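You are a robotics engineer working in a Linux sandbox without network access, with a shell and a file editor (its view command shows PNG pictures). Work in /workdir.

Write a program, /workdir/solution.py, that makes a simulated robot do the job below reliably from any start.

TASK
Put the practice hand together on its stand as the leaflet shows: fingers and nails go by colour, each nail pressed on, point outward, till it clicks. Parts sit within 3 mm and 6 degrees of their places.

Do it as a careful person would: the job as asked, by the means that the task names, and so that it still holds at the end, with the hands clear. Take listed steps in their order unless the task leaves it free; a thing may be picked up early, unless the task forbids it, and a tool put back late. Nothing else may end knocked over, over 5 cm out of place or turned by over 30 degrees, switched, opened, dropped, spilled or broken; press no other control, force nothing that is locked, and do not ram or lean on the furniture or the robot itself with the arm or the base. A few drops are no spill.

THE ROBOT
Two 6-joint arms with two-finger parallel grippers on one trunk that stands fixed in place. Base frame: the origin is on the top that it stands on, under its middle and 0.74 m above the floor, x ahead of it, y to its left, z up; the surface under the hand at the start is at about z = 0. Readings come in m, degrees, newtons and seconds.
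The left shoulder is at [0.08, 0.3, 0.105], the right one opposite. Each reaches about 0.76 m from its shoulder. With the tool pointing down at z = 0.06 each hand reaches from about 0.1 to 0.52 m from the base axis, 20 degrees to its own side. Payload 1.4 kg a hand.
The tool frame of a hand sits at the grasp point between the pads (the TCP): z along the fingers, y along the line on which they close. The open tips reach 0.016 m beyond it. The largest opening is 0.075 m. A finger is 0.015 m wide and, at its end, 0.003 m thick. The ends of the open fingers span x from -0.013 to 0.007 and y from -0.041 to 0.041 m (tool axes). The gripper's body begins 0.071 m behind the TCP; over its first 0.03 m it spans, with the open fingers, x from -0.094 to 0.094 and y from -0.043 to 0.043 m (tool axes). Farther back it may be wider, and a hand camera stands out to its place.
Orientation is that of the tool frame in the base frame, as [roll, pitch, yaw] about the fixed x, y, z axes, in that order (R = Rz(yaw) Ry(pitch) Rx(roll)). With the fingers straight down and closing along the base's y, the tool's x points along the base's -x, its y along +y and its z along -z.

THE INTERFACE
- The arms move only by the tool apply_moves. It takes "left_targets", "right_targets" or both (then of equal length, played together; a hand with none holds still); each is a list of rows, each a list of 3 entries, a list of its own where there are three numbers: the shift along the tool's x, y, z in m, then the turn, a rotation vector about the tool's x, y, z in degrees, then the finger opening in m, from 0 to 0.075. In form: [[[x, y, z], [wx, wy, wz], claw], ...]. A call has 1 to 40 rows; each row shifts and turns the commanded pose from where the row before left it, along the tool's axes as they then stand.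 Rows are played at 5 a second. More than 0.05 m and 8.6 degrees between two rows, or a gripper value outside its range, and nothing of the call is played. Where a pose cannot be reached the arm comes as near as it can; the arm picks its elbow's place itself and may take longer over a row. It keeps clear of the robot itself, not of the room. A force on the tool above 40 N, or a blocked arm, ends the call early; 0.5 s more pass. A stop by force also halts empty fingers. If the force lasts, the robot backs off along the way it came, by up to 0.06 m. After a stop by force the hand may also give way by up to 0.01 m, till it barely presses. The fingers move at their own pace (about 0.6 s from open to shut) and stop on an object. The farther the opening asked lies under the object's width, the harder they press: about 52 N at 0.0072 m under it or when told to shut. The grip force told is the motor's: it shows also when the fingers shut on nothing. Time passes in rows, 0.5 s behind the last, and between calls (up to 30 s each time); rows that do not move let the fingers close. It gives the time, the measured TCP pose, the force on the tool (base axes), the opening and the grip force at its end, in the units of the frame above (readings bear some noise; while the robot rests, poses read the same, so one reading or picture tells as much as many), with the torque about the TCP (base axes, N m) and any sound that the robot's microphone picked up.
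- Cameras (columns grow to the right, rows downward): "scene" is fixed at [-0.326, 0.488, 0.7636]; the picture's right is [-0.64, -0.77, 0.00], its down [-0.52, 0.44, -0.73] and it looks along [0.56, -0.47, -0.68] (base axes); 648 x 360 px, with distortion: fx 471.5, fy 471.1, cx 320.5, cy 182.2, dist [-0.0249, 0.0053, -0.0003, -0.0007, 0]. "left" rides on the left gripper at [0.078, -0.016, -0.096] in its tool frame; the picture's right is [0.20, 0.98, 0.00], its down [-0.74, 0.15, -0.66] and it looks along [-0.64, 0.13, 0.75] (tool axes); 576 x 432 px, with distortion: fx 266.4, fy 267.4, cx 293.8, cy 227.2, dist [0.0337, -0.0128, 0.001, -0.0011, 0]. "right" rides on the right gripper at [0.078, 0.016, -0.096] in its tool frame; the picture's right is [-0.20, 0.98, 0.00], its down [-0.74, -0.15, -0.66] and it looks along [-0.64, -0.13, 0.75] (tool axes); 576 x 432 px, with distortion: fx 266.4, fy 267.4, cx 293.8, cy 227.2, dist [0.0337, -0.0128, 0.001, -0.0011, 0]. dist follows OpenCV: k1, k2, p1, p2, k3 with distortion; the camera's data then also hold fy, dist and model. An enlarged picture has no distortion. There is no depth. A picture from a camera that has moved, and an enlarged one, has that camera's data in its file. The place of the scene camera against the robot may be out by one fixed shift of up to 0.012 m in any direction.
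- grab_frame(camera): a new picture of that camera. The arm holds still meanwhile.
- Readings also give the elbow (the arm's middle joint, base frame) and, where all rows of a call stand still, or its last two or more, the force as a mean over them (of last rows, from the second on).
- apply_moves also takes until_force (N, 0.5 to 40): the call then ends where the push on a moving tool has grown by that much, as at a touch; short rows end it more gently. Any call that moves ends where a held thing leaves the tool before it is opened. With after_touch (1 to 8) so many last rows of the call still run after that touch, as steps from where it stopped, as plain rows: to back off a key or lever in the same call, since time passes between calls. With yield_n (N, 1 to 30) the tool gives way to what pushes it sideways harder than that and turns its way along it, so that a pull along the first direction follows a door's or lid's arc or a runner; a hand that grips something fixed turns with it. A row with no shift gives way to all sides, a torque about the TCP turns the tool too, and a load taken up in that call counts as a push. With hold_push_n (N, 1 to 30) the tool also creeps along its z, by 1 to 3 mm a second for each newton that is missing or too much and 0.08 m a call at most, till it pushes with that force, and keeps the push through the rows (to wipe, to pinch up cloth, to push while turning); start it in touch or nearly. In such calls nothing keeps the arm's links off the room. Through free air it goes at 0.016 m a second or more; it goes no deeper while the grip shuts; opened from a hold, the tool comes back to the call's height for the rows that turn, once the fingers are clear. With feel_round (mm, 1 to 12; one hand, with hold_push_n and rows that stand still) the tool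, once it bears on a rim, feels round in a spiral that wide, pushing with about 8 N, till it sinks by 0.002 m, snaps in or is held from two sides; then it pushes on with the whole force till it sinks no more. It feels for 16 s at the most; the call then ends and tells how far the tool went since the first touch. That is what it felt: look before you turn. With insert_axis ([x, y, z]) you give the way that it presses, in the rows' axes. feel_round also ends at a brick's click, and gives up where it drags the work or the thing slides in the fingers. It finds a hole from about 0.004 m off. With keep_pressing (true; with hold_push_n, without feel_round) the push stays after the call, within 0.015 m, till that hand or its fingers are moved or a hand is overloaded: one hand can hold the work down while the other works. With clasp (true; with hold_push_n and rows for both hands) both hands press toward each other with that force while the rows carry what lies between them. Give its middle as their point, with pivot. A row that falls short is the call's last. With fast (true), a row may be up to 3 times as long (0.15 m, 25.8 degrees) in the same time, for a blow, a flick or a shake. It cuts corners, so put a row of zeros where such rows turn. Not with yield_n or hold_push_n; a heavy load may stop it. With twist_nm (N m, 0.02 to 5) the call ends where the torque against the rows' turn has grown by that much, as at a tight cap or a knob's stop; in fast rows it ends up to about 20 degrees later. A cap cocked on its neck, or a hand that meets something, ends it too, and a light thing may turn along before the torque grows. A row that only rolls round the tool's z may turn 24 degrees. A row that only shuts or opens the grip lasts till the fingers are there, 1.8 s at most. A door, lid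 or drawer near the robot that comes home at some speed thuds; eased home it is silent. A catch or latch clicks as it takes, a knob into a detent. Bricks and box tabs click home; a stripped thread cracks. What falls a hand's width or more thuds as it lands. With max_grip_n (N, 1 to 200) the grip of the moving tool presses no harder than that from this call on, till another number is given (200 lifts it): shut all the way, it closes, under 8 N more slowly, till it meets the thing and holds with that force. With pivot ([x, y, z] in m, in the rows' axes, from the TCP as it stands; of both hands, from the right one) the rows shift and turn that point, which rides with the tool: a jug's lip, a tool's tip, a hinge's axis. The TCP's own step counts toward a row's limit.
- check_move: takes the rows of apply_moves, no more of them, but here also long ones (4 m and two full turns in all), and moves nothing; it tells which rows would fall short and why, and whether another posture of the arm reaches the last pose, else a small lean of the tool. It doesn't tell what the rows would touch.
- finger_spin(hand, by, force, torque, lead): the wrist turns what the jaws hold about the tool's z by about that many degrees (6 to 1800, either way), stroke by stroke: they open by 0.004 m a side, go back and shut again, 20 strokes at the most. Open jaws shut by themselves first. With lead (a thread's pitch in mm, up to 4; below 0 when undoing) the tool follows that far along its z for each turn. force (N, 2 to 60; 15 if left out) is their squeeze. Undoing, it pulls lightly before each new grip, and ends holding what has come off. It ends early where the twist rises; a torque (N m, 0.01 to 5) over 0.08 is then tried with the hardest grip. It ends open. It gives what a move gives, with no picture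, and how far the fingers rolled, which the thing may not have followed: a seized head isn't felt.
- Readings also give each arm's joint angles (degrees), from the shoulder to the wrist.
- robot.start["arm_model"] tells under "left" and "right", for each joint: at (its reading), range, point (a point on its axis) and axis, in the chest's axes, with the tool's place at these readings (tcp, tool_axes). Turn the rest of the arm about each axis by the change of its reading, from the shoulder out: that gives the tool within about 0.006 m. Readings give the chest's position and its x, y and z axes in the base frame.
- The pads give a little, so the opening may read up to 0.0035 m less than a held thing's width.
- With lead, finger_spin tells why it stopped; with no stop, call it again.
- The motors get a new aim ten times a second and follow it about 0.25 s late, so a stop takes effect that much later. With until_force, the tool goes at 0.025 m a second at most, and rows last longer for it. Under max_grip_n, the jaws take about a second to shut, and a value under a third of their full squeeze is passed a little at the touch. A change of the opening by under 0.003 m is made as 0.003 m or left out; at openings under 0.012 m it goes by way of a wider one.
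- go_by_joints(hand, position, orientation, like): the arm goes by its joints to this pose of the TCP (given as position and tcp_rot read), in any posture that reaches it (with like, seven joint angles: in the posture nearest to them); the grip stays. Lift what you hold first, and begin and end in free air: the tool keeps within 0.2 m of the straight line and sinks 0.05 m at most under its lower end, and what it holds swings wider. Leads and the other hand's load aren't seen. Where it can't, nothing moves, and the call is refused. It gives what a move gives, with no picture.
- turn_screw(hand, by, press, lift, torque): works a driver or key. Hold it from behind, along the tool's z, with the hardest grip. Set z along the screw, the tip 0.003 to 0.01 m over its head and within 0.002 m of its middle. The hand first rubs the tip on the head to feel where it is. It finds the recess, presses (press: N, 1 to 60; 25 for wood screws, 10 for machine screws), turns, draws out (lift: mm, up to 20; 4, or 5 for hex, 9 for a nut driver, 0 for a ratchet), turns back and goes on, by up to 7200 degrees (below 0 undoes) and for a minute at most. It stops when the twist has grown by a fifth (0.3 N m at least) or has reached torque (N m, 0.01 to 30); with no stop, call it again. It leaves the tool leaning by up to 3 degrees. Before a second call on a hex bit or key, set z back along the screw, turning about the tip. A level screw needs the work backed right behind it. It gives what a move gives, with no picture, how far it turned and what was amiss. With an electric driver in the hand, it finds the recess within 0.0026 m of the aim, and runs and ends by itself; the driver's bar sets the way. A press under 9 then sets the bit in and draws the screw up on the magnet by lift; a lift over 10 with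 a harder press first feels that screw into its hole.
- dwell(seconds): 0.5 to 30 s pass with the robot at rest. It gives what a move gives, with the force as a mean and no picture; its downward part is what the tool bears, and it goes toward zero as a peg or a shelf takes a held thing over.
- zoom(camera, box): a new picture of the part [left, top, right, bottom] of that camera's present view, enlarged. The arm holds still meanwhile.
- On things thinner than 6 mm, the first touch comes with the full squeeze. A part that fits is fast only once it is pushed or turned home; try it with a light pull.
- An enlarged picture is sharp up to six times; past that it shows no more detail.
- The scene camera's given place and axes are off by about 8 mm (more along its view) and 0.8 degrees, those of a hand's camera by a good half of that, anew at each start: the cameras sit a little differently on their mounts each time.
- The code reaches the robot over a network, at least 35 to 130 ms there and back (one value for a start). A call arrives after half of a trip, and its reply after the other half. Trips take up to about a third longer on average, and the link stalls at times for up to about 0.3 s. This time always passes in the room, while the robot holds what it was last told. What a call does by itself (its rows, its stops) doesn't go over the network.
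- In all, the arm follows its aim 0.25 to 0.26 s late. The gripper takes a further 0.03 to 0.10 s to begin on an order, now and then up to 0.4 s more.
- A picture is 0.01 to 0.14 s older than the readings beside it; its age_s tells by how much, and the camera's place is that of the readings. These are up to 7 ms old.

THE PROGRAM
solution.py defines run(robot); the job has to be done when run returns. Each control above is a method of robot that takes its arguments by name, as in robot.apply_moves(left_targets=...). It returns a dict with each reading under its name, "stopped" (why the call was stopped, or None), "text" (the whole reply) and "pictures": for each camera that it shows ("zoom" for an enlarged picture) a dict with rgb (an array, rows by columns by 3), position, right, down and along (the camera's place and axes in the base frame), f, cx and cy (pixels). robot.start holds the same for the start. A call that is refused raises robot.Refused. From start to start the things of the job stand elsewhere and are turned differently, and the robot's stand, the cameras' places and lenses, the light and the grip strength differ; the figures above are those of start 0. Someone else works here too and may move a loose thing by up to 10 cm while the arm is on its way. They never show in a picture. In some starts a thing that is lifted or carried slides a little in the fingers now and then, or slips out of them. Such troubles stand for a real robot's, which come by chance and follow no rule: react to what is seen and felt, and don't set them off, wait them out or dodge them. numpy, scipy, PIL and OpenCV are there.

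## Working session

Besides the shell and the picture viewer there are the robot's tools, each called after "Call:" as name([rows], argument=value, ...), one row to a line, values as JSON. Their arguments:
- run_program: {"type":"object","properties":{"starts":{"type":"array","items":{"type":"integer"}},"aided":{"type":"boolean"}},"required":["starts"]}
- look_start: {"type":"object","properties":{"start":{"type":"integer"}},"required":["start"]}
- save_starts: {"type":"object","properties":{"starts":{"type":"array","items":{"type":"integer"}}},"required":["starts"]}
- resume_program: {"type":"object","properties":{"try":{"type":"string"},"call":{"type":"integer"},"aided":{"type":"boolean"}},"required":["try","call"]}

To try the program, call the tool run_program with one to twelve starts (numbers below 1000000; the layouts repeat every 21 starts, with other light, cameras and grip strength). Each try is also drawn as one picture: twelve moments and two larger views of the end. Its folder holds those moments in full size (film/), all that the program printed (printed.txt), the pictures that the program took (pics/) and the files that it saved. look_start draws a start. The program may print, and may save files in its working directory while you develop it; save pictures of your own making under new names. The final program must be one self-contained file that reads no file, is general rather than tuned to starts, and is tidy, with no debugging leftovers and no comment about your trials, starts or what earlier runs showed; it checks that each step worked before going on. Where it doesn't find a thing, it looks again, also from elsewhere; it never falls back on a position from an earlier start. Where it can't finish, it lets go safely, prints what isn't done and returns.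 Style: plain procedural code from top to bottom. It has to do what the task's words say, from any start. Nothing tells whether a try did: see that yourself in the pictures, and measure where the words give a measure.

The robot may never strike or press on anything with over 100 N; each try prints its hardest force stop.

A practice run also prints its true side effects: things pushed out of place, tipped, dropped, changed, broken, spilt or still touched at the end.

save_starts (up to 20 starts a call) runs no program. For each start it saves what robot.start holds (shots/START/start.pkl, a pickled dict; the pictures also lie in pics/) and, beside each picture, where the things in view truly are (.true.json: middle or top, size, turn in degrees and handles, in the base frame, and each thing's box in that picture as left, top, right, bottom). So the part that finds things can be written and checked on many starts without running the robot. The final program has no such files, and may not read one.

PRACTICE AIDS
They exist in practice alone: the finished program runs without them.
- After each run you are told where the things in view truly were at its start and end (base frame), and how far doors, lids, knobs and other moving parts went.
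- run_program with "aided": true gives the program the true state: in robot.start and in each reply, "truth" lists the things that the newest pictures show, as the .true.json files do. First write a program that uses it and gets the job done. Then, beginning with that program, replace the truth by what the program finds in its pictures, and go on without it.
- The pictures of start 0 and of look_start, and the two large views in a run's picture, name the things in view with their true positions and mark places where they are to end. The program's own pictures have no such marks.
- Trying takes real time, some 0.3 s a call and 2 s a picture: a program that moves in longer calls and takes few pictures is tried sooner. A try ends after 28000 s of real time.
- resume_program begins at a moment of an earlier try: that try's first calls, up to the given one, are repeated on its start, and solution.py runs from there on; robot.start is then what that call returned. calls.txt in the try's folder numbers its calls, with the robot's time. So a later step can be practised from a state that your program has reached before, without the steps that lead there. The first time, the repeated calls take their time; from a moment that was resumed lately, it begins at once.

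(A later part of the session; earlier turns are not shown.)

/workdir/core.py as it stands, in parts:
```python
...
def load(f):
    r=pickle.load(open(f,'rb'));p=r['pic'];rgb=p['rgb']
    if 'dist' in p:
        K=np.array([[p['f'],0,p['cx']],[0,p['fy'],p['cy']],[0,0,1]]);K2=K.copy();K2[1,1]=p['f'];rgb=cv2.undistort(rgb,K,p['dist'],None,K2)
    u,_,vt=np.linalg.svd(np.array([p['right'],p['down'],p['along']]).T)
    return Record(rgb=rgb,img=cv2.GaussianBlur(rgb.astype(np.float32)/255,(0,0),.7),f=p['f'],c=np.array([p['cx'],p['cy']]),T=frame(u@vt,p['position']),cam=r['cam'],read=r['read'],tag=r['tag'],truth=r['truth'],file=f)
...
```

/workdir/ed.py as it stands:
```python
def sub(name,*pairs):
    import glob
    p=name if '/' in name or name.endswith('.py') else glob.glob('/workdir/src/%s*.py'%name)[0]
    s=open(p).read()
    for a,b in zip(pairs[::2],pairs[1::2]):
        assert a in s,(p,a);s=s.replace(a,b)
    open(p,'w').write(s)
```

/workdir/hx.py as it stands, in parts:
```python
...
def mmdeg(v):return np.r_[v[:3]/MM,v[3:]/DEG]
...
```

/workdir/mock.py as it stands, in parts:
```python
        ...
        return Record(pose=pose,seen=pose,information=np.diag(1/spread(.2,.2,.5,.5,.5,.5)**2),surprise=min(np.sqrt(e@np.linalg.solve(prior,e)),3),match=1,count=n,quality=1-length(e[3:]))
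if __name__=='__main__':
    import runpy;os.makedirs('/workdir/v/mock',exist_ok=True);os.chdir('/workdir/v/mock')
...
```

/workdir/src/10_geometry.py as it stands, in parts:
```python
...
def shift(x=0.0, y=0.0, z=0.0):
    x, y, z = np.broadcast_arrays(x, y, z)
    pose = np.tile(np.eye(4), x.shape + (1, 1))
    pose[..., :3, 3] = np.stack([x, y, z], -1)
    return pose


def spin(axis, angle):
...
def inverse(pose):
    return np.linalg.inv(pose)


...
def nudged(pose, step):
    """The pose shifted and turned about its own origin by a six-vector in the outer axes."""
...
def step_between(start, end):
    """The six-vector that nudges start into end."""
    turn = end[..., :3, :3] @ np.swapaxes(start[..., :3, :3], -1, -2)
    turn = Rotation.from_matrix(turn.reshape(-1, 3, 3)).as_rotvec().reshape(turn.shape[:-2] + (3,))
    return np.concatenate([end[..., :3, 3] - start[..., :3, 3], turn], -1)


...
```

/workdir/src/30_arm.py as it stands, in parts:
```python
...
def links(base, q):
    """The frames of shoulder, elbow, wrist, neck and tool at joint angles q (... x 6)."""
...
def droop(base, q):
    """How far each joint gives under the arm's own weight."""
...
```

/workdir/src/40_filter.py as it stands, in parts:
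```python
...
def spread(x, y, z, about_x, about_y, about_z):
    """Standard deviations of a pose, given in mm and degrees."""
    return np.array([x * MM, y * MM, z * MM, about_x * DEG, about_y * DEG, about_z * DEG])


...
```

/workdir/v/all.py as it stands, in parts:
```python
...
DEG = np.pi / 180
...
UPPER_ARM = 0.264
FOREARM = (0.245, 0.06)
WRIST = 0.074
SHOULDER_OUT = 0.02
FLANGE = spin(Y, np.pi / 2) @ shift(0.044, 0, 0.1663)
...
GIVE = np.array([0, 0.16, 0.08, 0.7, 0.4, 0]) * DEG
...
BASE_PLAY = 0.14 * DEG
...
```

Call:
run_program(starts=[19,1,20], aided=true)

```text
start 19: the program ran to its end; ended at 750 s after 381 calls; force stops 0; side effects: none; picture: runs/031_start19/film.png
truly, at the start (base frame, m): hand stand middle [0.288, 0.171, 0.015], turned 88.0 degrees; practice palm middle [0.299, 0.395, 0.011], turned 114.0 degrees; red ball thumb middle [0.144, -0.15, 0.008], turned -74.0 degrees; yellow ball finger middle [0.303, -0.005, 0.008], turned -71.0 degrees; green ball finger middle [0.264, -0.318, 0.008], turned 0.0 degrees; blue ball finger middle [0.172, -0.007, 0.008], turned 72.0 degrees; purple ball finger middle [0.237, -0.184, 0.008], turned 124.0 degrees; red almond nail middle [0.266, -0.104, 0.006], turned 94.0 degrees; yellow almond nail middle [0.358, -0.319, 0.006], turned 8.0 degrees; green almond nail middle [0.343, -0.063, 0.02], turned 90.0 degrees; blue almond nail middle [0.418, -0.084, 0.006], turned -7.0 degrees; purple almond nail middle [0.245, -0.238, 0.006], turned 53.0 degrees; tip holder middle [0.347, -0.155, 0.01], turned 90.0 degrees; leaflet middle [0.598, 0.039, 0.133], turned -77.0 degrees; tall glass middle [0.69, -0.449, 0.075], turned -90.0 degrees
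truly, at the end (base frame, m): hand stand middle [0.288, 0.171, 0.015], turned 88.0 degrees; practice palm middle [0.299, 0.395, 0.011], turned 114.0 degrees; red ball thumb middle [0.144, -0.15, 0.008], turned -74.0 degrees; yellow ball finger middle [0.303, -0.005, 0.008], turned -71.0 degrees; green ball finger middle [0.264, -0.318, 0.008], turned 0.0 degrees; blue ball finger middle [0.172, -0.007, 0.008], turned 72.0 degrees; purple ball finger middle [0.237, -0.184, 0.008], turned 124.0 degrees; red almond nail middle [0.266, -0.104, 0.006], turned 94.0 degrees; green almond nail middle [0.343, -0.063, 0.02], turned 90.0 degrees; blue almond nail middle [0.418, -0.084, 0.006], turned -7.0 degrees; purple almond nail middle [0.245, -0.238, 0.006], turned 53.0 degrees; tip holder middle [0.347, -0.155, 0.01], turned 90.0 degrees; leaflet middle [0.598, 0.039, 0.133], turned -77.0 degrees

start 1: the program ran to its end; ended at 868 s after 390 calls; force stops 0; side effects: none; picture: runs/031_start1/film.png
truly, at the start (base frame, m): hand stand middle [0.508, -0.066, 0.015], turned 9.0 degrees; practice palm middle [0.712, 0.081, 0.011], turned -6.0 degrees; red ball thumb middle [0.04, 0.122, 0.008], turned -101.0 degrees; yellow ball finger middle [0.3, 0.124, 0.008], turned 8.0 degrees; green ball finger middle [0.092, -0.014, 0.008], turned -22.0 degrees; blue ball finger middle [0.352, 0.148, 0.008], turned 15.0 degrees; purple ball finger middle [0.226, 0.085, 0.008], turned 3.0 degrees; red almond nail middle [0.336, 0.011, 0.006], turned -155.0 degrees; yellow almond nail middle [0.176, 0.032, 0.006], turned 51.0 degrees; green almond nail middle [0.377, 0.07, 0.006], turned 52.0 degrees; blue almond nail middle [0.277, -0.236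, 0.006], turned 4.0 degrees; purple almond nail middle [0.203, -0.147, 0.006], turned 79.0 degrees; leaflet middle [0.58, -0.344, 0.133], turned 175.0 degrees; tip holder middle [0.245, -0.047, 0.01], turned 0.0 degrees
truly, at the end (base frame, m): hand stand middle [0.508, -0.066, 0.015], turned 9.0 degrees; practice palm middle [0.712, 0.081, 0.011], turned -6.0 degrees; red ball thumb middle [0.04, 0.122, 0.008], turned -101.0 degrees; yellow ball finger middle [0.3, 0.124, 0.008], turned 8.0 degrees; green ball finger middle [0.092, -0.014, 0.008], turned -22.0 degrees; blue ball finger middle [0.352, 0.148, 0.008], turned 15.0 degrees; purple ball finger middle [0.226, 0.085, 0.008], turned 3.0 degrees; red almond nail middle [0.336, 0.011, 0.006], turned -155.0 degrees; green almond nail middle [0.377, 0.07, 0.006], turned 52.0 degrees; blue almond nail middle [0.277, -0.236, 0.006], turned 4.0 degrees; purple almond nail middle [0.203, -0.147, 0.006], turned 79.0 degrees; tip holder middle [0.245, -0.047, 0.01], turned 0.0 degrees

start 20: the program ran to its end; ended at 803 s after 388 calls; force stops 0; side effects: none; picture: runs/031_start20/film.png
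truly, at the start (base frame, m): hand stand middle [0.323, -0.007, 0.015], turned 90.0 degrees; practice palm middle [0.327, 0.226, 0.011], turned 9.0 degrees; red ball thumb middle [0.429, -0.23, 0.008], turned 6.0 degrees; yellow ball finger middle [0.132, -0.167, 0.008], turned 166.0 degrees; green ball finger middle [0.207, -0.424, 0.008], turned -59.0 degrees; blue ball finger middle [0.126, -0.044, 0.008], turned 177.0 degrees; purple ball finger middle [0.224, -0.272, 0.008], turned 109.0 degrees; red almond nail middle [0.281, -0.179, 0.006], turned 110.0 degrees; yellow almond nail middle [0.209, -0.341, 0.006], turned 135.0 degrees; green almond nail middle [0.348, -0.144, 0.006], turned -30.0 degrees; blue almond nail middle [0.24, -0.191, 0.006], turned -75.0 degrees; purple almond nail middle [0.287, -0.246, 0.006], turned 22.0 degrees; tip holder middle [0.35, -0.272, 0.01], turned 90.0 degrees; leaflet middle [0.6, -0.039, 0.133], turned -91.0 degrees; tall glass middle [0.69, -0.549, 0.075], turned -90.0 degrees; art brush middle [0.697, -0.568, 0.126], turned -72.0 degrees
truly, at the end (base frame, m): hand stand middle [0.323, -0.007, 0.015], turned 90.0 degrees; practice palm middle [0.327, 0.226, 0.011], turned 9.0 degrees; red ball thumb middle [0.429, -0.23, 0.008], turned 6.0 degrees; yellow ball finger middle [0.132, -0.167, 0.008], turned 166.0 degrees; green ball finger middle [0.207, -0.424, 0.008], turned -59.0 degrees; blue ball finger middle [0.126, -0.044, 0.008], turned 177.0 degrees; purple ball finger middle [0.224, -0.272, 0.008], turned 109.0 degrees; red almond nail middle [0.281, -0.179, 0.006], turned 110.0 degrees; green almond nail middle [0.348, -0.144, 0.006], turned -30.0 degrees; blue almond nail middle [0.24, -0.191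, 0.006], turned -75.0 degrees; purple almond nail middle [0.287, -0.246, 0.006], turned 22.0 degrees; leaflet middle [0.6, -0.039, 0.133], turned -91.0 degrees
```

```bash
cd /workdir && for s in 19 1 20; do grep -c "] fit" runs/031_start$s/log.txt; grep "TEXT\|DESYNC\|SETBACK\|STOPPED" runs/031_start$s/log.txt | cut -c1-200; grep "] fit" runs/031_start$s/log.txt | sed 's/.* s\([0-9.]*\) .*/\1/' | tr '\n' ' '; echo; done; python3 -c "
import pickle
s=pickle.load(open('shots/0/start.pkl','rb'));print(s['arm_model']['left'])
s=pickle.load(open('shots/1/start.pkl','rb'));print(s['arm_model']['left'])"
```

```text
176
[203] DESYNC left [-0.1 -1.2  2.6 -1.4  0.4  0.5] at [-58.3  62.9  24.6  55.9  47.3  72.5]
1.0 2.6 2.0 1.4 1.4 1.7 2.6 3.4 6.0 4.6 3.0 1.6 2.5 1.5 2.0 2.6 2.7 0.9 2.4 2.5 1.6 1.1 3.8 2.1 1.1 1.2 3.2 4.3 4.5 0.5 3.0 2.3 3.2 2.1 2.0 1.2 1.0 1.4 2.5 2.3 1.2 1.1 1.5 3.3 2.6 2.0 2.4 1.6 1.5 2.4 1.4 1.9 2.0 1.1 1.1 1.2 1.1 1.2 1.0 1.9 2.1 0.9 2.0 1.9 1.8 3.9 2.3 1.6 1.0 1.1 2.6 2.2 0.6 0.4 1.2 0.9 1.7 0.8 2.3 1.2 2.1 1.2 3.0 3.2 0.8 3.0 1.5 1.8 3.3 2.8 1.6 2.0 1.0 0.7 2.0 1.4 4.3 1.5 3.3 2.0 3.5 1.0 7.1 1.1 0.8 2.4 3.1 2.5 4.7 1.2 1.1 6.3 1.9 1.0 3.5 3.0 2.3 0.7 1.2 2.0 3.0 2.9 3.9 5.9 2.2 2.0 2.5 4.8 2.1 1.9 2.4 1.3 1.6 0.9 1.2 1.5 1.1 1.3 1.8 2.4 2.7 1.3 3.1 1.7 2.3 1.3 3.6 1.5 2.3 0.6 2.7 1.2 1.1 1.1 1.4 1.1 3.1 1.5 1.7 0.3 2.5 1.6 1.2 2.7 1.5 2.3 2.0 1.3 1.5 0.8 1.4 2.4 1.4 1.9 1.5 1.3 
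175
[310] TEXT left hand out of reach, approached as far as the arm can: row 1 (row 1: the arm would meet the robot's body; short by 0.007 m and 2.0 degrees)
[381] TEXT left hand out of reach, approached as far as the arm can: row 13 (row 13: the arm would meet the robot's body; short by 0.006 m and 2.0 degrees)
[381] TEXT the left forearm leant on something, up to 8 N
[381] DESYNC left [-30.4   9.3   0.    1.8 -34.1 -39.8] at [-104.1  -11.9  129.3   70.6  -14.5  -18.7]
[388] TEXT the left forearm leant on something, up to 4 N
[445] DESYNC left [-0.2  1.5 -2.6  1.9 -0.9  1.3] at [-5.8 50.4 39.8 54.1 32.1 93.9]
[450] DESYNC left [-0.5 -0.9  3.9 -1.1 -0.3 -0.2] at [-16.8  60.   35.1  38.3 -20.  -19.3]
[464] DESYNC left [-3.3  3.6 -7.2  4.3 -2.8  0.4] at [ 28.  -14.6  55.4  77.    2.8   0.3]
[603] TEXT right hand out of reach, approached as far as the arm can: row 23 (row 23: the arm would meet the robot's body; short by 0.018 m and 3.0 degrees)
[604] TEXT right hand out of reach, approached as far as the arm can: row 1 (row 1: the arm would meet the robot's body; short by 0.024 m and 5.0 degrees)
[604] DESYNC right [-9.5 31.4 30.1  4.9 45.5 -0.6] at [135.6  -0.9  45.8  61.8   4.5  28.6]
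1.3 2.0 2.2 1.6 1.7 2.0 0.8 2.8 3.8 2.5 4.3 1.3 1.3 2.9 2.7 6.1 3.0 1.0 1.7 2.7 0.9 3.3 2.8 2.4 2.6 1.4 3.6 2.5 1.3 0.9 2.1 2.6 3.3 3.7 2.7 2.5 5.5 2.3 3.9 1.9 1.4 2.0 2.1 2.7 1.6 0.7 2.4 1.6 1.5 1.0 2.1 1.3 1.5 1.0 2.2 1.8 3.0 1.1 7.1 1.9 2.7 1.7 2.3 2.8 1.3 1.1 1.9 1.2 1.3 1.7 1.5 1.0 2.5 1.0 5.2 1.4 2.0 3.0 1.5 0.8 1.9 0.8 1.3 2.3 2.9 1.6 1.5 1.6 1.9 1.5 1.5 1.3 1.2 2.0 2.5 2.6 2.6 1.3 3.3 1.7 3.6 1.6 3.3 1.7 6.1 5.7 2.8 0.8 2.7 1.2 2.4 2.7 4.2 1.4 3.1 1.0 7.8 3.8 3.2 1.7 2.2 2.4 1.3 4.8 [604] fit 128 right red finger None [605] fit 129 right red finger None 3.0 3.8 2.4 2.5 1.4 2.7 1.6 1.0 1.8 1.8 1.4 1.4 1.4 4.6 0.6 1.2 0.9 1.9 1.6 0.9 1.3 2.2 1.8 2.0 1.7 1.7 1.9 0.9 2.1 2.5 1.6 2.0 3.4 1.9 2.4 2.0 1.3 1.2 1.1 1.8 2.2 1.6 1.1 1.8 0.9 1.4 1.5 2.4 1.6 
176
[752] TEXT right hand out of reach, approached as far as the arm can: row 17 (row 17: the arm would meet the robot's body; short by 0.009 m and 5.0 degrees)
[752] DESYNC right [-11.2  -3.8   3.4  -3.9   4.3 -49.5] at [ -1.7 -14.3 131.6  71.3  -1.8  -2.9]
1.9 1.6 1.3 1.4 1.8 1.6 1.9 2.0 1.9 3.6 3.0 1.9 2.8 2.4 5.0 4.9 4.3 1.6 3.7 2.5 3.0 1.0 4.1 4.2 5.0 1.7 1.3 1.2 3.4 0.8 1.5 2.3 2.0 0.6 1.1 2.9 3.2 0.9 1.9 2.4 2.1 1.0 1.7 2.6 1.1 0.5 1.5 2.3 0.9 1.1 1.2 1.8 1.4 0.9 1.8 1.2 3.6 3.1 1.8 2.1 0.7 1.6 1.7 2.1 2.7 0.7 1.3 1.3 1.7 1.6 2.5 1.5 1.4 1.5 1.0 1.7 1.2 3.2 3.3 1.4 0.7 0.6 1.3 0.9 1.2 0.4 2.4 1.6 1.7 0.9 1.5 1.8 2.1 3.0 2.1 2.0 5.6 2.4 2.1 1.9 2.3 1.1 2.2 2.7 3.3 4.2 1.6 3.0 3.1 1.2 2.0 1.8 1.1 1.0 1.3 2.5 1.3 1.9 2.3 0.8 2.0 1.2 1.5 4.1 2.0 0.9 3.0 1.5 0.9 0.7 2.8 1.5 1.2 3.0 1.5 0.9 2.0 0.8 2.6 1.8 3.0 1.5 0.8 1.6 1.5 0.5 3.0 2.0 1.7 1.0 2.3 1.1 1.5 1.9 1.4 1.1 1.2 1.4 1.8 3.0 1.3 2.4 2.8 2.6 2.1 1.4 2.0 1.3 1.8 0.8 0.9 1.5 3.8 2.9 2.7 1.0 
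{'at': [0.45, 25.34, 0.0, 75.58, 79.7, 89.66, 0.45], 'range': [[-148.0, 173.0], [-88.0, 118.0], [0.0, 0.0], [2.0, 175.0], [-88.0, 88.0], [2.0, 178.0], [-118.0, 118.0]], 'point': [[0.06, 0.3, -0.0409], [0.08, 0.2998, 0.0], [0.08, 0.2998, 0.0], [0.193, 0.2989, 0.2386], [0.4449, 0.2969, 0.2511], [0.4836, 0.2966, 0.1767], [0.4437, 0.2968, 0.1418]], 'axis': [[0.0, 0.0, -1.0], [0.0079, 1.0, 0.0], [0.0, 0.0, 0.0], [0.0079, 1.0, 0.0], [0.0079, 1.0, 0.0], [0.9999, -0.0079, -0.0108], [0.0108, 0.0058, 0.9999]], 'slides': [False, False, False, False, False, False, False], 'tcp': [0.3983, 0.296, 0.0113], 'tool_axes': [[-0.9999, 0.0001, 0.0108], [0.0, 1.0, -0.0058], [-0.0108, -0.0058, -0.9999]]}
{'at': [0.39, 25.21, 0.0, 76.1, 80.37, 89.7, 0.59], 'range': [[-148.0, 173.0], [-88.0, 118.0], [0.0, 0.0], [2.0, 175.0], [-88.0, 88.0], [2.0, 178.0], [-118.0, 118.0]], 'point': [[0.06, 0.3, -0.0409], [0.08, 0.2998, 0.0], [0.08, 0.2998, 0.0], [0.1924, 0.2991, 0.2389], [0.4444, 0.2974, 0.2497], [0.4818, 0.2972, 0.1746], [0.4412, 0.2972, 0.1404]], 'axis': [[0.0, 0.0, -1.0], [0.0067, 1.0, 0.0], [0.0, 0.0, 0.0], [0.0067, 1.0, 0.0], [0.0067, 1.0, 0.0], [0.9996, -0.0067, -0.0293], [0.0293, 0.0051, 0.9996]], 'slides': [False, False, False, False, False, False, False], 'tcp': [0.3934, 0.2964, 0.0108], 'tool_axes': [[-0.9996, -0.0036, 0.0293], [-0.0037, 1.0, -0.005], [-0.0293, -0.0051, -0.9996]]}
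```

```bash
cd /workdir && cat > ba2.py <<'E'
from hx import *
from scipy.optimize import least_squares
BASE={'left':np.array([.06,.3,.105]),'right':np.array([.06,-.3,.105])}
def torq(base,q):
    import hx
    g=hx.GIVE;hx.GIVE=np.ones(6);t=droop(base,q);hx.GIVE=g;return t
def fk(base,q,geo):
    q=q.T;g=lambda k:nudged(np.eye(4),geo[k])
    s=shift(*base)@g(0)@spin(Z,q[0])@shift(SHOULDER_OUT)@g(1)@spin(Y,q[1])
    e=s@shift(z=UPPER_ARM)@g(2)@spin(Y,q[2]-np.pi/2)
    w=e@shift(FOREARM[0],0,FOREARM[1])@g(3)@spin(Y,q[3])
    n=w@shift(WRIST)@g(4)@spin(Z,-q[4])
    return n@g(5)@spin(X,q[5])@FLANGE
def load(run):
    O=[o for o in pickle.load(open('runs/%s/obs.pkl'%run,'rb')) if o['kind'] in('finger','palm','jaws') and not(o['held'] and o['kind']!='jaws')]
    names=sorted({o['name'] for o in O if o['kind']!='jaws'});T={o['name']:o['true'] for o in O}
    D={}
    for side in BASE:
        A=[o for o in O if o['side']==side and o['kind']!='jaws'];J=[o for o in O if o['side']==side and o['kind']=='jaws']
        d=Record(**{k:np.array([o[k] for o in A]) for k in('q','play','ways','seen','info','n','kind')});d.k=np.array([names.index(o['name']) for o in A]);d.J=J;d.nominal=A[0]['nominal'];d.tau=torq(BASE[side],d.q);d.side=side
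        D[side]=d
    return names,np.array([T[n] for n in names]),D
def solve(run,terms,floor=spread(.3,.3,.3,.15,.15,.15),verbose=True):
    names,T,D=load(run)
    spec=[('obj',np.tile(spread(.7,.7,.2,.1,.1,.5),(len(names),1)))]
    for s in D:
        spec+=[(s+'mount',spread(5,5,5,.4,.4,.4)),(s+'bias',np.full(6,2*DEG))]+[(s+k,v) for k,v in terms.items()]
    def unpack(x):
        P={};i=0
        for k,v in spec:P[k]=x[i:i+v.size].reshape(v.shape)*v;i+=v.size
        return P
    def errs(P,s):
        d=D[s];g=lambda k,sh=6:P.get(s+k,np.zeros(sh))
        e=g('bias')+d.tau*(GIVE+g('give'))+g('gear')*(d.q-d.q.mean(0))+g('way')*d.ways+g('sign')*np.tanh(d.tau/.05)+g('sin')*np.sin(d.q)+g('cos')*np.cos(d.q)+g('sin2')*np.sin(2*d.q)+g('cos2')*np.cos(2*d.q)
        e[:,0]+=(BASE_PLAY+g('play',1)[0])*d.play
        cam=fk(BASE[s],d.q+e,g('geo',(6,6)))@nudged(d.nominal,P[s+'mount'])
        E=inverse(cam)@nudged(T,P['obj'])[d.k]
        r=step_between(E,d.seen);r[:,:3]+=g('scale',2)[(d.kind=='palm')*1][:,None]*E[:,:3,3]
        return r
    for d in D.values():
        d.W=np.array([np.linalg.cholesky(np.linalg.inv(np.linalg.inv(I)+np.diag(floor**2))).T for I in d.info])
    def res(x):
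        P=unpack(x);R=[x]
        for s,d in D.items():
            r=(d.W@errs(P,s)[...,None])[...,0];R.append((r/(1+(r**2).sum(1,keepdims=True)/60)**.25).ravel())
            for j in d.J:R.append(np.linalg.cholesky(j['info']).T@step_between(inverse(nudged(d.nominal,P[s+'mount'])),j['seen']))
        return np.concatenate(R)
    sol=least_squares(res,np.zeros(sum(v.size for _,v in spec)),max_nfev=15);P=unpack(sol.x)
    print(run,list(terms),'cost %.0f'%sol.cost,'n',sum(len(d.q) for d in D.values()))
    for s,d in D.items():
        d.r=errs(P,s)
        if verbose:
            print('  ',s,'mad',mmdeg(1.48*np.median(np.abs(d.r),0)).round(2).tolist(),'bias',(P[s+'bias']/DEG).round(1).tolist())
            for k in terms:
                if k!='geo':print('      ',k,(P[s+k]/(DEG if k not in('gear','scale') else .01)).round(2).tolist())
                elif verbose>1:print(np.array([mmdeg(g) for g in P[s+k]]).round(2))
    return P,D
TERMS=dict(give=np.array([0,.1,.1,.5,.5,0])*DEG+1e-9,gear=np.full(6,.01),way=np.full(6,.3*DEG),sign=np.full(6,.3*DEG),geo=np.tile(spread(2,2,2,.5,.5,.5),(6,1)),scale=np.full(2,.02),play=np.full(1,.1*DEG),
  sin=np.full(6,DEG),cos=np.full(6,DEG),sin2=np.full(6,DEG),cos2=np.full(6,DEG))
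if __name__=='__main__':
    for run in sys.argv[1:]:
        solve(run,{})
        for k in ('give','gear','way','sign','geo','scale'):solve(run,{k:TERMS[k]},verbose=0)
        solve(run,{k:TERMS[k] for k in('give','gear','way','sign','geo','scale')},verbose=2)
E
time python3 ba2.py 031_start19 031_start1 2>&1 | cut -c1-170
```

```text
031_start19 [] cost 2801 n 168
   left mad [0.87, 0.71, 1.27, 0.58, 0.35, 0.44] bias [-2.0, -1.0, -0.1, -1.2, 0.3, 0.5]
   right mad [0.92, 0.89, 0.93, 0.96, 0.49, 0.41] bias [-2.2, -0.8, 1.1, 3.1, 0.4, 2.8]
031_start19 ['give'] cost 2554 n 168
031_start19 ['gear'] cost 2313 n 168
031_start19 ['way'] cost 2724 n 168
031_start19 ['sign'] cost 2627 n 168
031_start19 ['geo'] cost 871 n 168
031_start19 ['scale'] cost 2694 n 168
031_start19 ['give', 'gear', 'way', 'sign', 'geo', 'scale'] cost 523 n 168
   left mad [0.39, 0.45, 0.81, 0.39, 0.28, 0.38] bias [0.1, -0.4, 0.3, -1.0, 0.4, 0.4]
       give [0.0, -0.02, -0.17, -0.0, -0.62, 0.0]
       gear [0.05, -0.73, 0.19, 0.25, -0.55, 0.02]
       way [-0.04, -0.03, -0.03, -0.01, -0.04, -0.01]
       sign [0.0, -0.01, 0.01, 0.07, 0.14, 0.0]
[[-5.   1.2  0.3  0.1 -0.7  0. ]
 [ 0.2 -0.3  0.3 -0.1 -0.   0. ]
 [-0.2 -0.3  0.9  0.1  0.   0.1]
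 [ 0.5 -0.3 -0.2  0.1 -0.1 -0. ]
 [ 0.7 -0.3 -0.1 -0.1 -0.1 -0. ]
 [ 1.1  0.1 -0.1  0.  -0.  -0. ]]
       scale [1.1, 0.29]
   right mad [0.47, 0.51, 0.99, 0.74, 0.4, 0.39] bias [0.0, 0.5, 1.3, 2.9, 0.4, 2.7]
       give [0.0, -0.07, -0.2, 0.02, 0.26, 0.0]
       gear [0.11, -0.61, 0.35, 0.95, -0.31, -0.08]
       way [-0.05, -0.04, -0.02, -0.03, -0.04, -0.05]
       sign [0.0, 0.01, 0.03, 0.13, 0.05, -0.0]
[[17.8 -1.5 -0.8 -0.3 -1.2  0. ]
 [ 1.4  0.1 -1.2 -0.1  0.   0. ]
 [-0.2  0.1  0.5 -0.1  0.1 -0. ]
 [-0.5  0.1  0.2  0.   0.2  0.2]
 [-1.4  0.1 -0.8  0.2  0.1 -0. ]
 [ 0.7  0.3 -0.8  0.2  0.  -0. ]]
       scale [1.22, 0.0]
031_start1 [] cost 2207 n 165
   left mad [0.93, 0.9, 1.29, 0.58, 0.36, 0.41] bias [-2.1, -2.4, 0.9, -3.4, -2.0, 0.1]
   right mad [0.87, 1.03, 1.24, 0.79, 0.56, 0.59] bias [-1.6, -1.1, 0.1, 0.7, -0.9, -2.0]
031_start1 ['give'] cost 1466 n 165
031_start1 ['gear'] cost 1401 n 165
031_start1 ['way'] cost 2101 n 165
031_start1 ['sign'] cost 2089 n 165
031_start1 ['geo'] cost 930 n 165
031_start1 ['scale'] cost 2157 n 165
031_start1 ['give', 'gear', 'way', 'sign', 'geo', 'scale'] cost 726 n 165
   left mad [0.57, 0.7, 1.02, 0.39, 0.44, 0.38] bias [-0.5, -1.2, 0.3, -2.7, -1.9, 0.1]
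       give [0.0, -0.09, -0.01, -0.26, -0.05, -0.0]
       gear [0.07, -0.56, -0.99, -0.16, 0.2, -0.1]
       way [-0.01, -0.0, -0.01, -0.04, -0.07, -0.03]
       sign [0.0, -0.03, 0.01, 0.02, 0.11, -0.0]
[[-9.2 -1.2 -0.7  0.3 -0.2 -0. ]
 [-1.8  0.4 -0.6  0.5 -0.1 -0. ]
 [-0.3  0.4  3.3 -0.2  0.  -0.4]
 [ 1.6  0.4 -0.3 -0.1 -0.2 -0.1]
 [ 0.9  0.4 -0.2 -0.1 -0.2  0.1]
 [ 0.9 -0.4 -0.2  0.   0.1  0.1]]
       scale [0.52, 0.31]
   right mad [0.37, 0.33, 0.67, 0.42, 0.53, 0.43] bias [-0.1, 0.2, 0.1, 0.9, -0.9, -1.9]
       give [0.0, -0.12, -0.09, -0.21, 0.03, 0.0]
       gear [-0.16, -0.18, 0.23, 0.39, -0.26, 0.02]
       way [-0.02, -0.04, -0.01, -0.03, -0.02, 0.01]
       sign [0.0, 0.0, 0.0, 0.12, 0.12, 0.0]
[[ 3.1  0.1  0.2 -0.4 -0.5 -0. ]
 [ 0.5 -0.3  0.1  0.1  0.  -0. ]
 [ 0.  -0.3  0.6  0.2  0.  -0.3]
 [-0.8 -0.3 -0.   0.   0.1 -0.1]
 [-0.8 -0.3 -0.2 -0.1  0.   0.1]
 [ 1.3  0.1 -0.2 -0.1 -0.1  0.1]]
       scale [0.64, 0.0]
real	0m23.022s
user	0m39.965s
sys	0m0.140s
```

```bash
cd /workdir && cat > ba3.py <<'E'
from ba2 import *
G=np.full((6,6),1e-9);G[0]=spread(20,20,20,1,1,1e-6)
for run in sys.argv[1:]:
    P,D=solve(run,dict(geo=G))
    for s in D:print('      base',mmdeg(P[s+'geo'][0]).round(2).tolist(),'mount',mmdeg(P[s+'mount']).round(2).tolist())
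    print(np.array([mmdeg(o) for o in P['obj']]).round(1).T[[0,1,2,5]])
    for k in ('give','gear','way','sign','scale','sin2'):solve(run,{'geo':G,k:TERMS[k]},verbose=0)
    solve(run,{'geo':np.maximum(G,TERMS['geo'])},verbose=0)
E
python3 ba3.py 031_start19 031_start1 031_start20 2>&1 | cut -c1-170
```

```text
031_start19 ['geo'] cost 1068 n 168
   left mad [0.81, 0.53, 1.14, 0.5, 0.32, 0.41] bias [0.3, -1.5, -0.4, -0.8, 0.4, 0.5]
   right mad [0.89, 0.71, 0.82, 0.69, 0.44, 0.34] bias [0.2, -0.8, 0.9, 3.6, 0.4, 2.8]
      base [-5.03, -1.64, -5.1, 0.22, -0.4, 0.0] mount [4.85, -0.57, -2.64, 0.09, -0.21, 0.17]
      base [19.91, -0.53, -3.76, -0.25, -0.94, -0.0] mount [3.94, -1.38, 5.69, 0.17, -0.31, 0.09]
[[-0.1 -0.1 -0.4  0.1  0.2  0.3]
 [-0.2  0.8 -1.1 -0.1  0.6 -0. ]
 [ 0.4 -0.8 -0.4  0.4  0.6 -0.2]
 [ 0.5 -0.4 -0.2 -0.1 -0.3 -0.1]]
031_start19 ['geo', 'give'] cost 760 n 168
031_start19 ['geo', 'gear'] cost 766 n 168
031_start19 ['geo', 'way'] cost 980 n 168
031_start19 ['geo', 'sign'] cost 867 n 168
031_start19 ['geo', 'scale'] cost 1012 n 168
031_start19 ['geo', 'sin2'] cost 820 n 168
031_start19 ['geo'] cost 819 n 168
031_start1 ['geo'] cost 1157 n 165
   left mad [0.76, 0.78, 1.11, 0.44, 0.4, 0.39] bias [-0.7, -2.5, 0.1, -2.5, -2.1, 0.1]
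   right mad [0.67, 0.69, 0.81, 0.55, 0.55, 0.58] bias [-0.3, -2.9, -0.2, 1.8, -1.1, -2.0]
      base [-9.33, -2.05, -3.76, 0.39, -0.22, -0.0] mount [-0.73, -0.73, -2.27, -0.49, 0.06, 0.37]
      base [6.61, 2.74, -4.91, -1.56, -0.5, 0.0] mount [6.88, 0.84, -1.5, 0.46, 0.01, -0.14]
[[ 0.1  0.  -1.6  0.8  0.3  0.4]
 [-0.8  0.1  0.4  0.5  0.2 -0.4]
 [ 0.2 -0.  -0.6  0.4 -0.5  0.6]
 [ 0.2  0.3 -0.6  0.1  0.4 -0.3]]
031_start1 ['geo', 'give'] cost 927 n 165
031_start1 ['geo', 'gear'] cost 933 n 165
031_start1 ['geo', 'way'] cost 1084 n 165
031_start1 ['geo', 'sign'] cost 1035 n 165
031_start1 ['geo', 'scale'] cost 1141 n 165
031_start1 ['geo', 'sin2'] cost 1025 n 165
031_start1 ['geo'] cost 913 n 165
031_start20 ['geo'] cost 1117 n 167
   left mad [0.66, 0.54, 0.86, 0.57, 0.44, 0.45] bias [0.0, -2.0, 0.6, -0.8, -0.2, -1.3]
   right mad [0.81, 0.61, 0.93, 0.54, 0.45, 0.45] bias [-0.1, -1.5, 0.5, -2.5, -0.0, 3.9]
      base [-1.73, -2.03, -7.8, -0.17, -1.01, -0.0] mount [-6.0, 4.82, 5.11, -0.15, -0.36, 0.21]
      base [-7.5, -0.77, -2.56, -0.01, -0.72, -0.0] mount [-1.46, -6.09, -3.08, -0.52, -0.3, -0.64]
[[ 0.2 -0.3 -0.2  0.5 -0.5  0.3]
 [-0.4  1.3 -2.2  0.9  0.5 -0. ]
 [ 0.7 -0.6 -0.5  0.3 -0.3  0.4]
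 [ 0.3 -0.  -0.2  0.8  0.4  0.4]]
031_start20 ['geo', 'give'] cost 663 n 167
031_start20 ['geo', 'gear'] cost 674 n 167
031_start20 ['geo', 'way'] cost 1009 n 167
031_start20 ['geo', 'sign'] cost 881 n 167
031_start20 ['geo', 'scale'] cost 1064 n 167
031_start20 ['geo', 'sin2'] cost 786 n 167
031_start20 ['geo'] cost 728 n 167
```

```bash
cd /workdir && cat > ba3.py <<'E'
from ba2 import *
G=np.full((6,6),1e-9);G[0]=spread(20,20,20,1e-6,1e-6,1e-6)
for run in sys.argv[1:]:
    B=dict(geo=G,give=TERMS['give']*3)
    P,D=solve(run,B)
    for s,d in D.items():
        q=np.array([0,25.3,75.6,79.7,0,0])*DEG;e=P[s+'bias']+torq(BASE[s],q)*(GIVE+P[s+'give'])
        print('      base',mmdeg(P[s+'geo'][0]).round(2).tolist()[:3],'start error',mmdeg(step_between(links(BASE[s],q)[-1],fk(BASE[s],(q+e)[None],P[s+'geo'])[0])),'give',((GIVE+P[s+'give'])/DEG).round(2).tolist())
    for k in ('gear','way','sign','scale','sin2'):solve(run,{**B,k:TERMS[k]},verbose=k in('sign','scale'))
    G2=G.copy();G2[0,3:5]=DEG;solve(run,{**B,'geo':G2},verbose=0)
    solve(run,{**B,'geo':np.maximum(G,TERMS['geo'])},verbose=0)
E
python3 ba3.py 031_start19 031_start1 031_start20 2>&1 | cut -c1-170 | grep -v "^ *give"
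```

```text
031_start19 ['geo', 'give'] cost 1030 n 168
   left mad [0.57, 0.48, 1.14, 0.51, 0.36, 0.48] bias [0.3, -0.1, -0.3, -1.0, 0.5, 0.4]
   right mad [0.74, 0.77, 0.78, 0.84, 0.51, 0.5] bias [0.3, -0.5, 0.6, 3.5, 0.4, 2.9]
      base [-3.92, -0.95, 1.13] start error [ 0.9 -0.4 -3.4 -0.5 -0.4 -0.2] give [0.0, 0.11, 0.03, 0.59, 1.15, 0.0]
      base [21.75, -0.98, -1.0] start error [ 2.2  1.8 -4.1 -0.6  5.2 -2.6] give [0.0, 0.11, 0.14, 0.56, 1.38, 0.0]
031_start19 ['geo', 'give', 'gear'] cost 999 n 168
031_start19 ['geo', 'give', 'way'] cost 978 n 168
031_start19 ['geo', 'give', 'sign'] cost 943 n 168
   left mad [0.59, 0.42, 1.13, 0.44, 0.33, 0.45] bias [0.2, -0.2, -0.1, -1.0, 0.4, 0.5]
       sign [0.0, -0.0, -0.0, 0.08, 0.13, -0.0]
   right mad [0.75, 0.67, 0.95, 0.85, 0.49, 0.51] bias [0.3, -0.3, 0.4, 3.6, 0.4, 2.9]
       sign [0.0, -0.01, 0.01, 0.15, 0.11, 0.0]
031_start19 ['geo', 'give', 'scale'] cost 946 n 168
   left mad [0.54, 0.44, 1.09, 0.54, 0.37, 0.46] bias [0.2, -0.0, -0.3, -1.2, 0.5, 0.4]
       scale [0.9, 0.12]
   right mad [0.77, 0.77, 0.83, 0.92, 0.48, 0.53] bias [0.3, -0.1, 0.4, 3.4, 0.4, 3.0]
       scale [0.93, 0.0]
031_start19 ['geo', 'give', 'sin2'] cost 981 n 168
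031_start19 ['geo', 'give'] cost 756 n 168
031_start19 ['geo', 'give'] cost 677 n 168
031_start1 ['geo', 'give'] cost 1026 n 165
   left mad [0.75, 0.88, 1.17, 0.38, 0.38, 0.33] bias [-0.7, -1.1, 1.0, -2.3, -2.1, 0.1]
   right mad [0.59, 0.64, 1.01, 0.7, 0.56, 0.63] bias [-0.3, 0.2, 0.9, 1.6, -0.9, -2.0]
      base [-9.45, -1.88, -2.4] start error [-0.1  0.4 -1.6  2.1 -2.7 -0.7] give [0.0, 0.08, -0.19, 0.65, 0.69, -0.0]
      base [6.19, 0.5, -2.9] start error [ 0.5 -0.2 -3.1  1.   1.8  1.7] give [-0.0, 0.03, -0.25, 0.84, 0.81, 0.0]
031_start1 ['geo', 'give', 'gear'] cost 1000 n 165
031_start1 ['geo', 'give', 'way'] cost 981 n 165
031_start1 ['geo', 'give', 'sign'] cost 977 n 165
   left mad [0.71, 0.82, 1.15, 0.39, 0.41, 0.32] bias [-0.7, -1.1, 1.0, -2.4, -2.2, 0.1]
       sign [0.0, -0.02, 0.02, 0.03, 0.11, -0.0]
   right mad [0.54, 0.55, 0.98, 0.71, 0.5, 0.62] bias [-0.3, 0.3, 0.5, 1.3, -0.9, -2.0]
       sign [0.0, 0.01, 0.01, 0.13, 0.14, 0.0]
031_start1 ['geo', 'give', 'scale'] cost 985 n 165
   left mad [0.76, 0.87, 1.04, 0.41, 0.38, 0.36] bias [-0.7, -1.0, 0.9, -2.4, -2.1, 0.1]
       scale [0.44, 0.18]
   right mad [0.52, 0.57, 0.9, 0.69, 0.53, 0.62] bias [-0.3, 0.3, 0.8, 1.4, -0.9, -2.0]
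       scale [0.81, 0.0]
031_start1 ['geo', 'give', 'sin2'] cost 1003 n 165
031_start1 ['geo', 'give'] cost 922 n 165
031_start1 ['geo', 'give'] cost 831 n 165
031_start20 ['geo', 'give'] cost 912 n 167
   left mad [0.38, 0.49, 0.71, 0.53, 0.38, 0.34] bias [-0.0, -0.4, 1.2, -1.3, -0.2, -1.5]
   right mad [0.65, 0.49, 0.91, 0.44, 0.3, 0.35] bias [-0.1, -0.7, -0.1, -2.2, -0.1, 4.0]
      base [-0.39, -0.38, 1.17] start error [ 1.6 -1.1 -3.4  0.2 -0.4  1.4] give [0.0, 0.06, -0.08, 0.6, 1.0, -0.0]
      base [-6.73, -1.36, 0.45] start error [ 1.5  1.  -3.4  0.1 -1.7 -4.1] give [-0.0, 0.11, 0.08, 0.47, 1.14, 0.0]
031_start20 ['geo', 'give', 'gear'] cost 885 n 167
031_start20 ['geo', 'give', 'way'] cost 840 n 167
031_start20 ['geo', 'give', 'sign'] cost 868 n 167
   left mad [0.42, 0.43, 0.68, 0.49, 0.38, 0.36] bias [-0.0, -0.4, 1.0, -1.3, -0.2, -1.4]
       sign [-0.0, -0.01, 0.02, 0.09, 0.14, 0.0]
   right mad [0.58, 0.52, 0.95, 0.46, 0.29, 0.36] bias [-0.1, -0.7, 0.0, -2.3, -0.1, 4.0]
       sign [0.0, -0.01, 0.0, 0.07, 0.12, 0.0]
031_start20 ['geo', 'give', 'scale'] cost 844 n 167
   left mad [0.45, 0.49, 0.71, 0.53, 0.36, 0.36] bias [-0.0, -0.3, 1.2, -1.5, -0.2, -1.5]
       scale [0.98, 0.42]
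   right mad [0.59, 0.52, 0.83, 0.42, 0.28, 0.35] bias [-0.1, -0.5, -0.2, -2.3, -0.1, 4.0]
       scale [0.54, 0.06]
031_start20 ['geo', 'give', 'sin2'] cost 847 n 167
031_start20 ['geo', 'give'] cost 660 n 167
031_start20 ['geo', 'give'] cost 569 n 167
```

```bash
cd /workdir && cat > ba4.py <<'E'
from ba2 import *
def torq6(base,q):
    t=torq(base,q);T=links(base,q)[-1];t[...,5]=(np.cross(T[...,:3,0],[0,0,-1])*T[...,:3,2]).sum(-1)*.05;return t
RUNS=[load(r) for r in sys.argv[1:]]
def joint(shared,per,verbose=1,floor=spread(.2,.2,.2,.1,.1,.1)):
    spec=[(k,v) for k,v in shared.items()];arms=[]
    for i,(names,T,D) in enumerate(RUNS):
        spec.append(('obj%d'%i,np.tile(spread(.5,.5,.1,.05,.05,.4),(len(names),1))))
        for s,d in D.items():
            key='%d%s'%(i,s[0]);arms.append((key,i,s,d));d.tau=torq6(BASE[s],d.q)
            d.W=np.array([np.linalg.cholesky(np.linalg.inv(np.linalg.inv(I)+np.diag(floor**2))).T for I in d.info])
            spec+=[(key+'mount',spread(5,5,5,.4,.4,.4)),(key+'bias',np.full(6,2*DEG))]+[(key+k,v) for k,v in per.items()]
    idx={};n=0
    for k,v in spec:idx[k]=(slice(n,n+v.size),v);n+=v.size
    def errs(x,key,i,s,d):
        G=lambda k:x[idx[k][0]].reshape(idx[k][1].shape)*idx[k][1] if k in idx else 0
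        g=lambda k,sh=6:np.zeros(sh)+G(k)+G(key+k)
        e=g('bias')+d.tau*g('give')+g('gear')*(d.q-d.q.mean(0))+g('way')*d.ways+g('sign')*np.tanh(d.tau/[1,.3,.3,.05,.05,.01])+g('sin')*np.sin(d.q)+g('cos')*np.cos(d.q)+g('sin2')*np.sin(2*d.q)+g('cos2')*np.cos(2*d.q)
        e[:,0]+=(BASE_PLAY+g('play',1)[0])*d.play
        geo=g('geo',(6,6));geo[0]+=g('base');cam=fk(BASE[s],d.q+e,geo)@nudged(d.nominal,g('mount'))
        E=inverse(cam)@nudged(RUNS[i][1],G('obj%d'%i))[d.k]@nudged(np.eye(4),g('shape',(2,6)))[(d.kind=='palm')*1]
        r=step_between(E,d.seen);r[:,:3]+=(g('scale',2)[(d.kind=='palm')*1][:,None])*E[:,:3,3];r[:,2]+=g('focal',1)*E[:,2,3]
        d.r=r;w=(d.W@r[...,None])[...,0];d.w=w
        return np.concatenate([(w/(1+(w**2).sum(1,keepdims=True)/60)**.25).ravel()]+[np.linalg.cholesky(j['info']).T@step_between(inverse(nudged(d.nominal,g('mount'))),j['seen']) for j in d.J])
    x=np.zeros(n)
    for it in range(7):
        A=np.eye(n);b=-x.copy();cost=x@x/2
        for key,i,s,d in arms:
            r=errs(x,key,i,s,d);cols=np.concatenate([np.arange(n)[sl] for k,(sl,v) in idx.items() if k in shared or k.startswith(key) or k=='obj%d'%i]);cols=cols[np.concatenate([v.ravel() for k,(sl,v) in idx.items() if k in shared or k.startswith(key) or k=='obj%d'%i])>1e-7]
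            J=np.array([(errs(x+1e-5*np.eye(n)[c],key,i,s,d)-r)/1e-5 for c in cols]).T;A[np.ix_(cols,cols)]+=J.T@J;b[cols]-=J.T@r;cost+=r@r/2;errs(x,key,i,s,d)
        x+=np.linalg.solve(A,b)
    print('shared',list(shared),'per',list(per),'cost %.0f'%cost,'logdet %.0f'%(np.linalg.slogdet(A)[1]/2),'total %.0f'%(cost+np.linalg.slogdet(A)[1]/2))
    val=lambda k:x[idx[k][0]].reshape(idx[k][1].shape)*idx[k][1]
    def show(k,v):return (np.array([mmdeg(g) for g in v.reshape(-1,6)]) if k in('geo','base','shape','mount') else v/(.01 if k in('gear','scale','focal') else DEG)).round(2).tolist()
    if verbose:
        for k in shared:print('  ',k,show(k,val(k)))
        for k in ['bias']+list(per):
            for key,*_ in arms:print('  ',key,k,show(k,val(key+k)))
        print('  mad',mmdeg(1.48*np.median(np.abs(np.vstack([a[3].r for a in arms])),0)).round(2).tolist())
    return arms
Z6=lambda *v:np.array(v,float)+1e-9
S=dict(give=Z6(0,.3,.3,1,1,3)*DEG,sign=Z6(0,.2,0,.2,.2,.3)*DEG,way=np.full(6,.1*DEG),scale=np.full(2,.02),shape=np.tile(spread(1,1,1,1,1,1),(2,1)),geo=TERMS['geo'])
Pp=dict(base=spread(15,3,4,1,1,1e-6))
if __name__=='__main__':
    joint(S,Pp)
    joint(S,dict(base=spread(15,3,4,1e-6,1e-6,1e-6)),0)
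    for k,v in dict(give=Z6(0,.05,.05,.2,.2,0)*DEG,gear=np.full(6,.004),geo=np.tile(spread(.7,.7,.7,.15,.15,.15),(6,1)),focal=np.full(1,.005),sin2=np.full(6,.1*DEG),sign=Z6(0,0,0,.05,.05,.1)*DEG).items():joint(S,{**Pp,k:v},0)
E
time python3 ba4.py 031_start19 031_start1 031_start20 2>&1 | cut -c1-270
```

```text
shared ['give', 'sign', 'way', 'scale', 'shape', 'geo'] per ['base'] cost 35907 logdet 644 total 36550
   give [0.0, 0.06, -0.05, 0.55, 0.59, -0.2]
   sign [0.0, -0.01, 0.0, 0.07, 0.12, 0.03]
   way [-0.03, -0.03, -0.03, -0.03, -0.05, -0.03]
   scale [0.9, 0.35]
   shape [[0.07, -0.74, -0.38, 0.17, -0.02, 0.12], [1.44, 0.79, 0.65, 0.02, -0.14, -0.27]]
   geo [[0.09, -0.13, -1.06, -0.18, -0.61, -0.06], [0.43, 0.05, -1.06, -0.0, -0.04, -0.06], [-0.5, 0.05, 1.4, -0.02, 0.11, -0.04], [0.59, 0.05, -0.1, -0.02, 0.04, 0.05], [0.4, 0.05, -0.28, 0.0, 0.01, 0.13], [1.18, -0.05, -0.29, 0.22, -0.05, 0.13]]
   0l bias [0.45, 0.4, -0.2, -1.11, 0.71, 0.17]
   0r bias [0.64, 0.97, 1.9, 6.12, 1.15, 4.6]
   1l bias [-0.5, -0.2, -0.17, -2.41, -1.95, -0.25]
   1r bias [-0.46, -0.77, 0.26, 1.94, -1.73, -2.97]
   2l bias [-0.02, -0.49, 0.87, -1.32, 0.08, -1.73]
   2r bias [-0.13, 0.1, -0.03, -2.16, 0.12, 3.71]
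   0l base [[-6.94, 0.66, 2.07, 0.44, -0.13, 0.0]]
   0r base [[34.17, -0.9, -6.49, -0.78, -1.66, 0.0]]
   1l base [[-11.77, -1.15, 1.19, 0.15, 0.11, 0.0]]
   1r base [[7.47, 0.45, -2.35, -0.95, -0.19, 0.0]]
   2l base [[-1.68, 2.13, 1.07, 0.4, -0.27, 0.0]]
   2r base [[-9.54, -1.47, 0.31, 0.08, -0.26, 0.0]]
  mad [0.85, 0.88, 1.24, 0.66, 0.62, 0.6]
shared ['give', 'sign', 'way', 'scale', 'shape', 'geo'] per ['base'] cost 34073 logdet 616 total 34689
shared ['give', 'sign', 'way', 'scale', 'shape', 'geo'] per ['base', 'give'] cost 36639 logdet 668 total 37306
shared ['give', 'sign', 'way', 'scale', 'shape', 'geo'] per ['base', 'gear'] cost 37235 logdet 701 total 37935
shared ['give', 'sign', 'way', 'scale', 'shape', 'geo'] per ['base', 'geo'] cost 37947 logdet 723 total 38670
shared ['give', 'sign', 'way', 'scale', 'shape', 'geo'] per ['base', 'focal'] cost 38351 logdet 650 total 39001
shared ['give', 'sign', 'way', 'scale', 'shape', 'geo'] per ['base', 'sin2'] cost 36492 logdet 685 total 37177
shared ['give', 'sign', 'way', 'scale', 'shape', 'geo'] per ['base', 'sign'] cost 36228 logdet 663 total 36891
real	0m30.181s
user	0m59.339s
sys	0m0.056s
```

```bash
cd /workdir && python3 - <<'E'
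from ed import sub
sub('ba4.py',"return np.concatenate([(w/(1+(w**2).sum(1,keepdims=True)/60)**.25).ravel()]+","if fresh:d.k2=1/np.sqrt(1+(w**2).sum(1,keepdims=True)/20);d.rho=10*np.log(1+(w**2).sum(1)/20).sum()-((w*d.k2)**2).sum()/2\n        return np.concatenate([(w*d.k2).ravel()]+",
"def errs(x,key,i,s,d):","def errs(x,key,i,s,d,fresh=False):","r=errs(x,key,i,s,d);cols","r=errs(x,key,i,s,d,True);cost+=d.rho;cols","range(7)","range(10)")
E
time python3 ba4.py 031_start19 031_start1 031_start20 2>&1 | cut -c1-270
```

```text
shared ['give', 'sign', 'way', 'scale', 'shape', 'geo'] per ['base'] cost 2141 logdet 665 total 2806
   give [0.0, 0.05, -0.06, 0.5, 0.61, -0.29]
   sign [0.0, -0.0, 0.0, 0.09, 0.12, 0.04]
   way [-0.03, -0.03, -0.03, -0.03, -0.04, -0.03]
   scale [0.99, 0.44]
   shape [[0.12, -0.75, -0.49, 0.1, -0.01, 0.1], [1.7, 0.87, 0.67, 0.03, -0.16, -0.29]]
   geo [[-0.1, -0.37, -0.73, -0.04, -0.46, -0.02], [0.51, 0.02, -0.75, -0.02, -0.01, -0.02], [-0.29, 0.02, 1.57, -0.0, 0.08, -0.04], [0.68, 0.02, -0.24, -0.04, -0.03, 0.03], [0.31, 0.02, -0.35, 0.02, -0.06, 0.1], [1.17, 0.02, -0.35, 0.17, -0.07, 0.1]]
   0l bias [0.39, 0.4, -0.1, -0.99, 0.65, 0.21]
   0r bias [0.45, 0.5, 0.5, 4.2, 0.51, 2.76]
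   1l bias [-0.6, -0.14, -0.22, -2.11, -1.99, -0.14]
   1r bias [-0.28, -0.49, 0.11, 1.58, -0.9, -2.17]
   2l bias [-0.08, -0.47, 0.93, -1.19, 0.03, -1.67]
   2r bias [-0.2, 0.1, 0.02, -2.01, 0.06, 3.77]
   0l base [[-6.97, 1.07, 1.44, 0.34, -0.28, 0.0]]
   0r base [[18.99, -2.14, -3.04, -0.29, -0.71, 0.0]]
   1l base [[-11.45, -0.65, -0.26, 0.01, -0.08, 0.0]]
   1r base [[4.99, -0.46, -1.19, -0.47, 0.03, 0.0]]
   2l base [[-1.59, 2.64, 0.69, 0.31, -0.4, 0.0]]
   2r base [[-9.5, -1.31, -0.56, -0.06, -0.41, 0.0]]
  mad [0.48, 0.48, 0.87, 0.45, 0.41, 0.42]
shared ['give', 'sign', 'way', 'scale', 'shape', 'geo'] per ['base'] cost 2295 logdet 632 total 2927
shared ['give', 'sign', 'way', 'scale', 'shape', 'geo'] per ['base', 'give'] cost 2094 logdet 694 total 2788
shared ['give', 'sign', 'way', 'scale', 'shape', 'geo'] per ['base', 'gear'] cost 2076 logdet 731 total 2807
shared ['give', 'sign', 'way', 'scale', 'shape', 'geo'] per ['base', 'geo'] cost 2041 logdet 764 total 2805
shared ['give', 'sign', 'way', 'scale', 'shape', 'geo'] per ['base', 'focal'] cost 2123 logdet 675 total 2798
shared ['give', 'sign', 'way', 'scale', 'shape', 'geo'] per ['base', 'sin2'] cost 2059 logdet 715 total 2774
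shared ['give', 'sign', 'way', 'scale', 'shape', 'geo'] per ['base', 'sign'] cost 2116 logdet 688 total 2804
real	0m42.839s
user	1m24.194s
sys	0m0.089s
```

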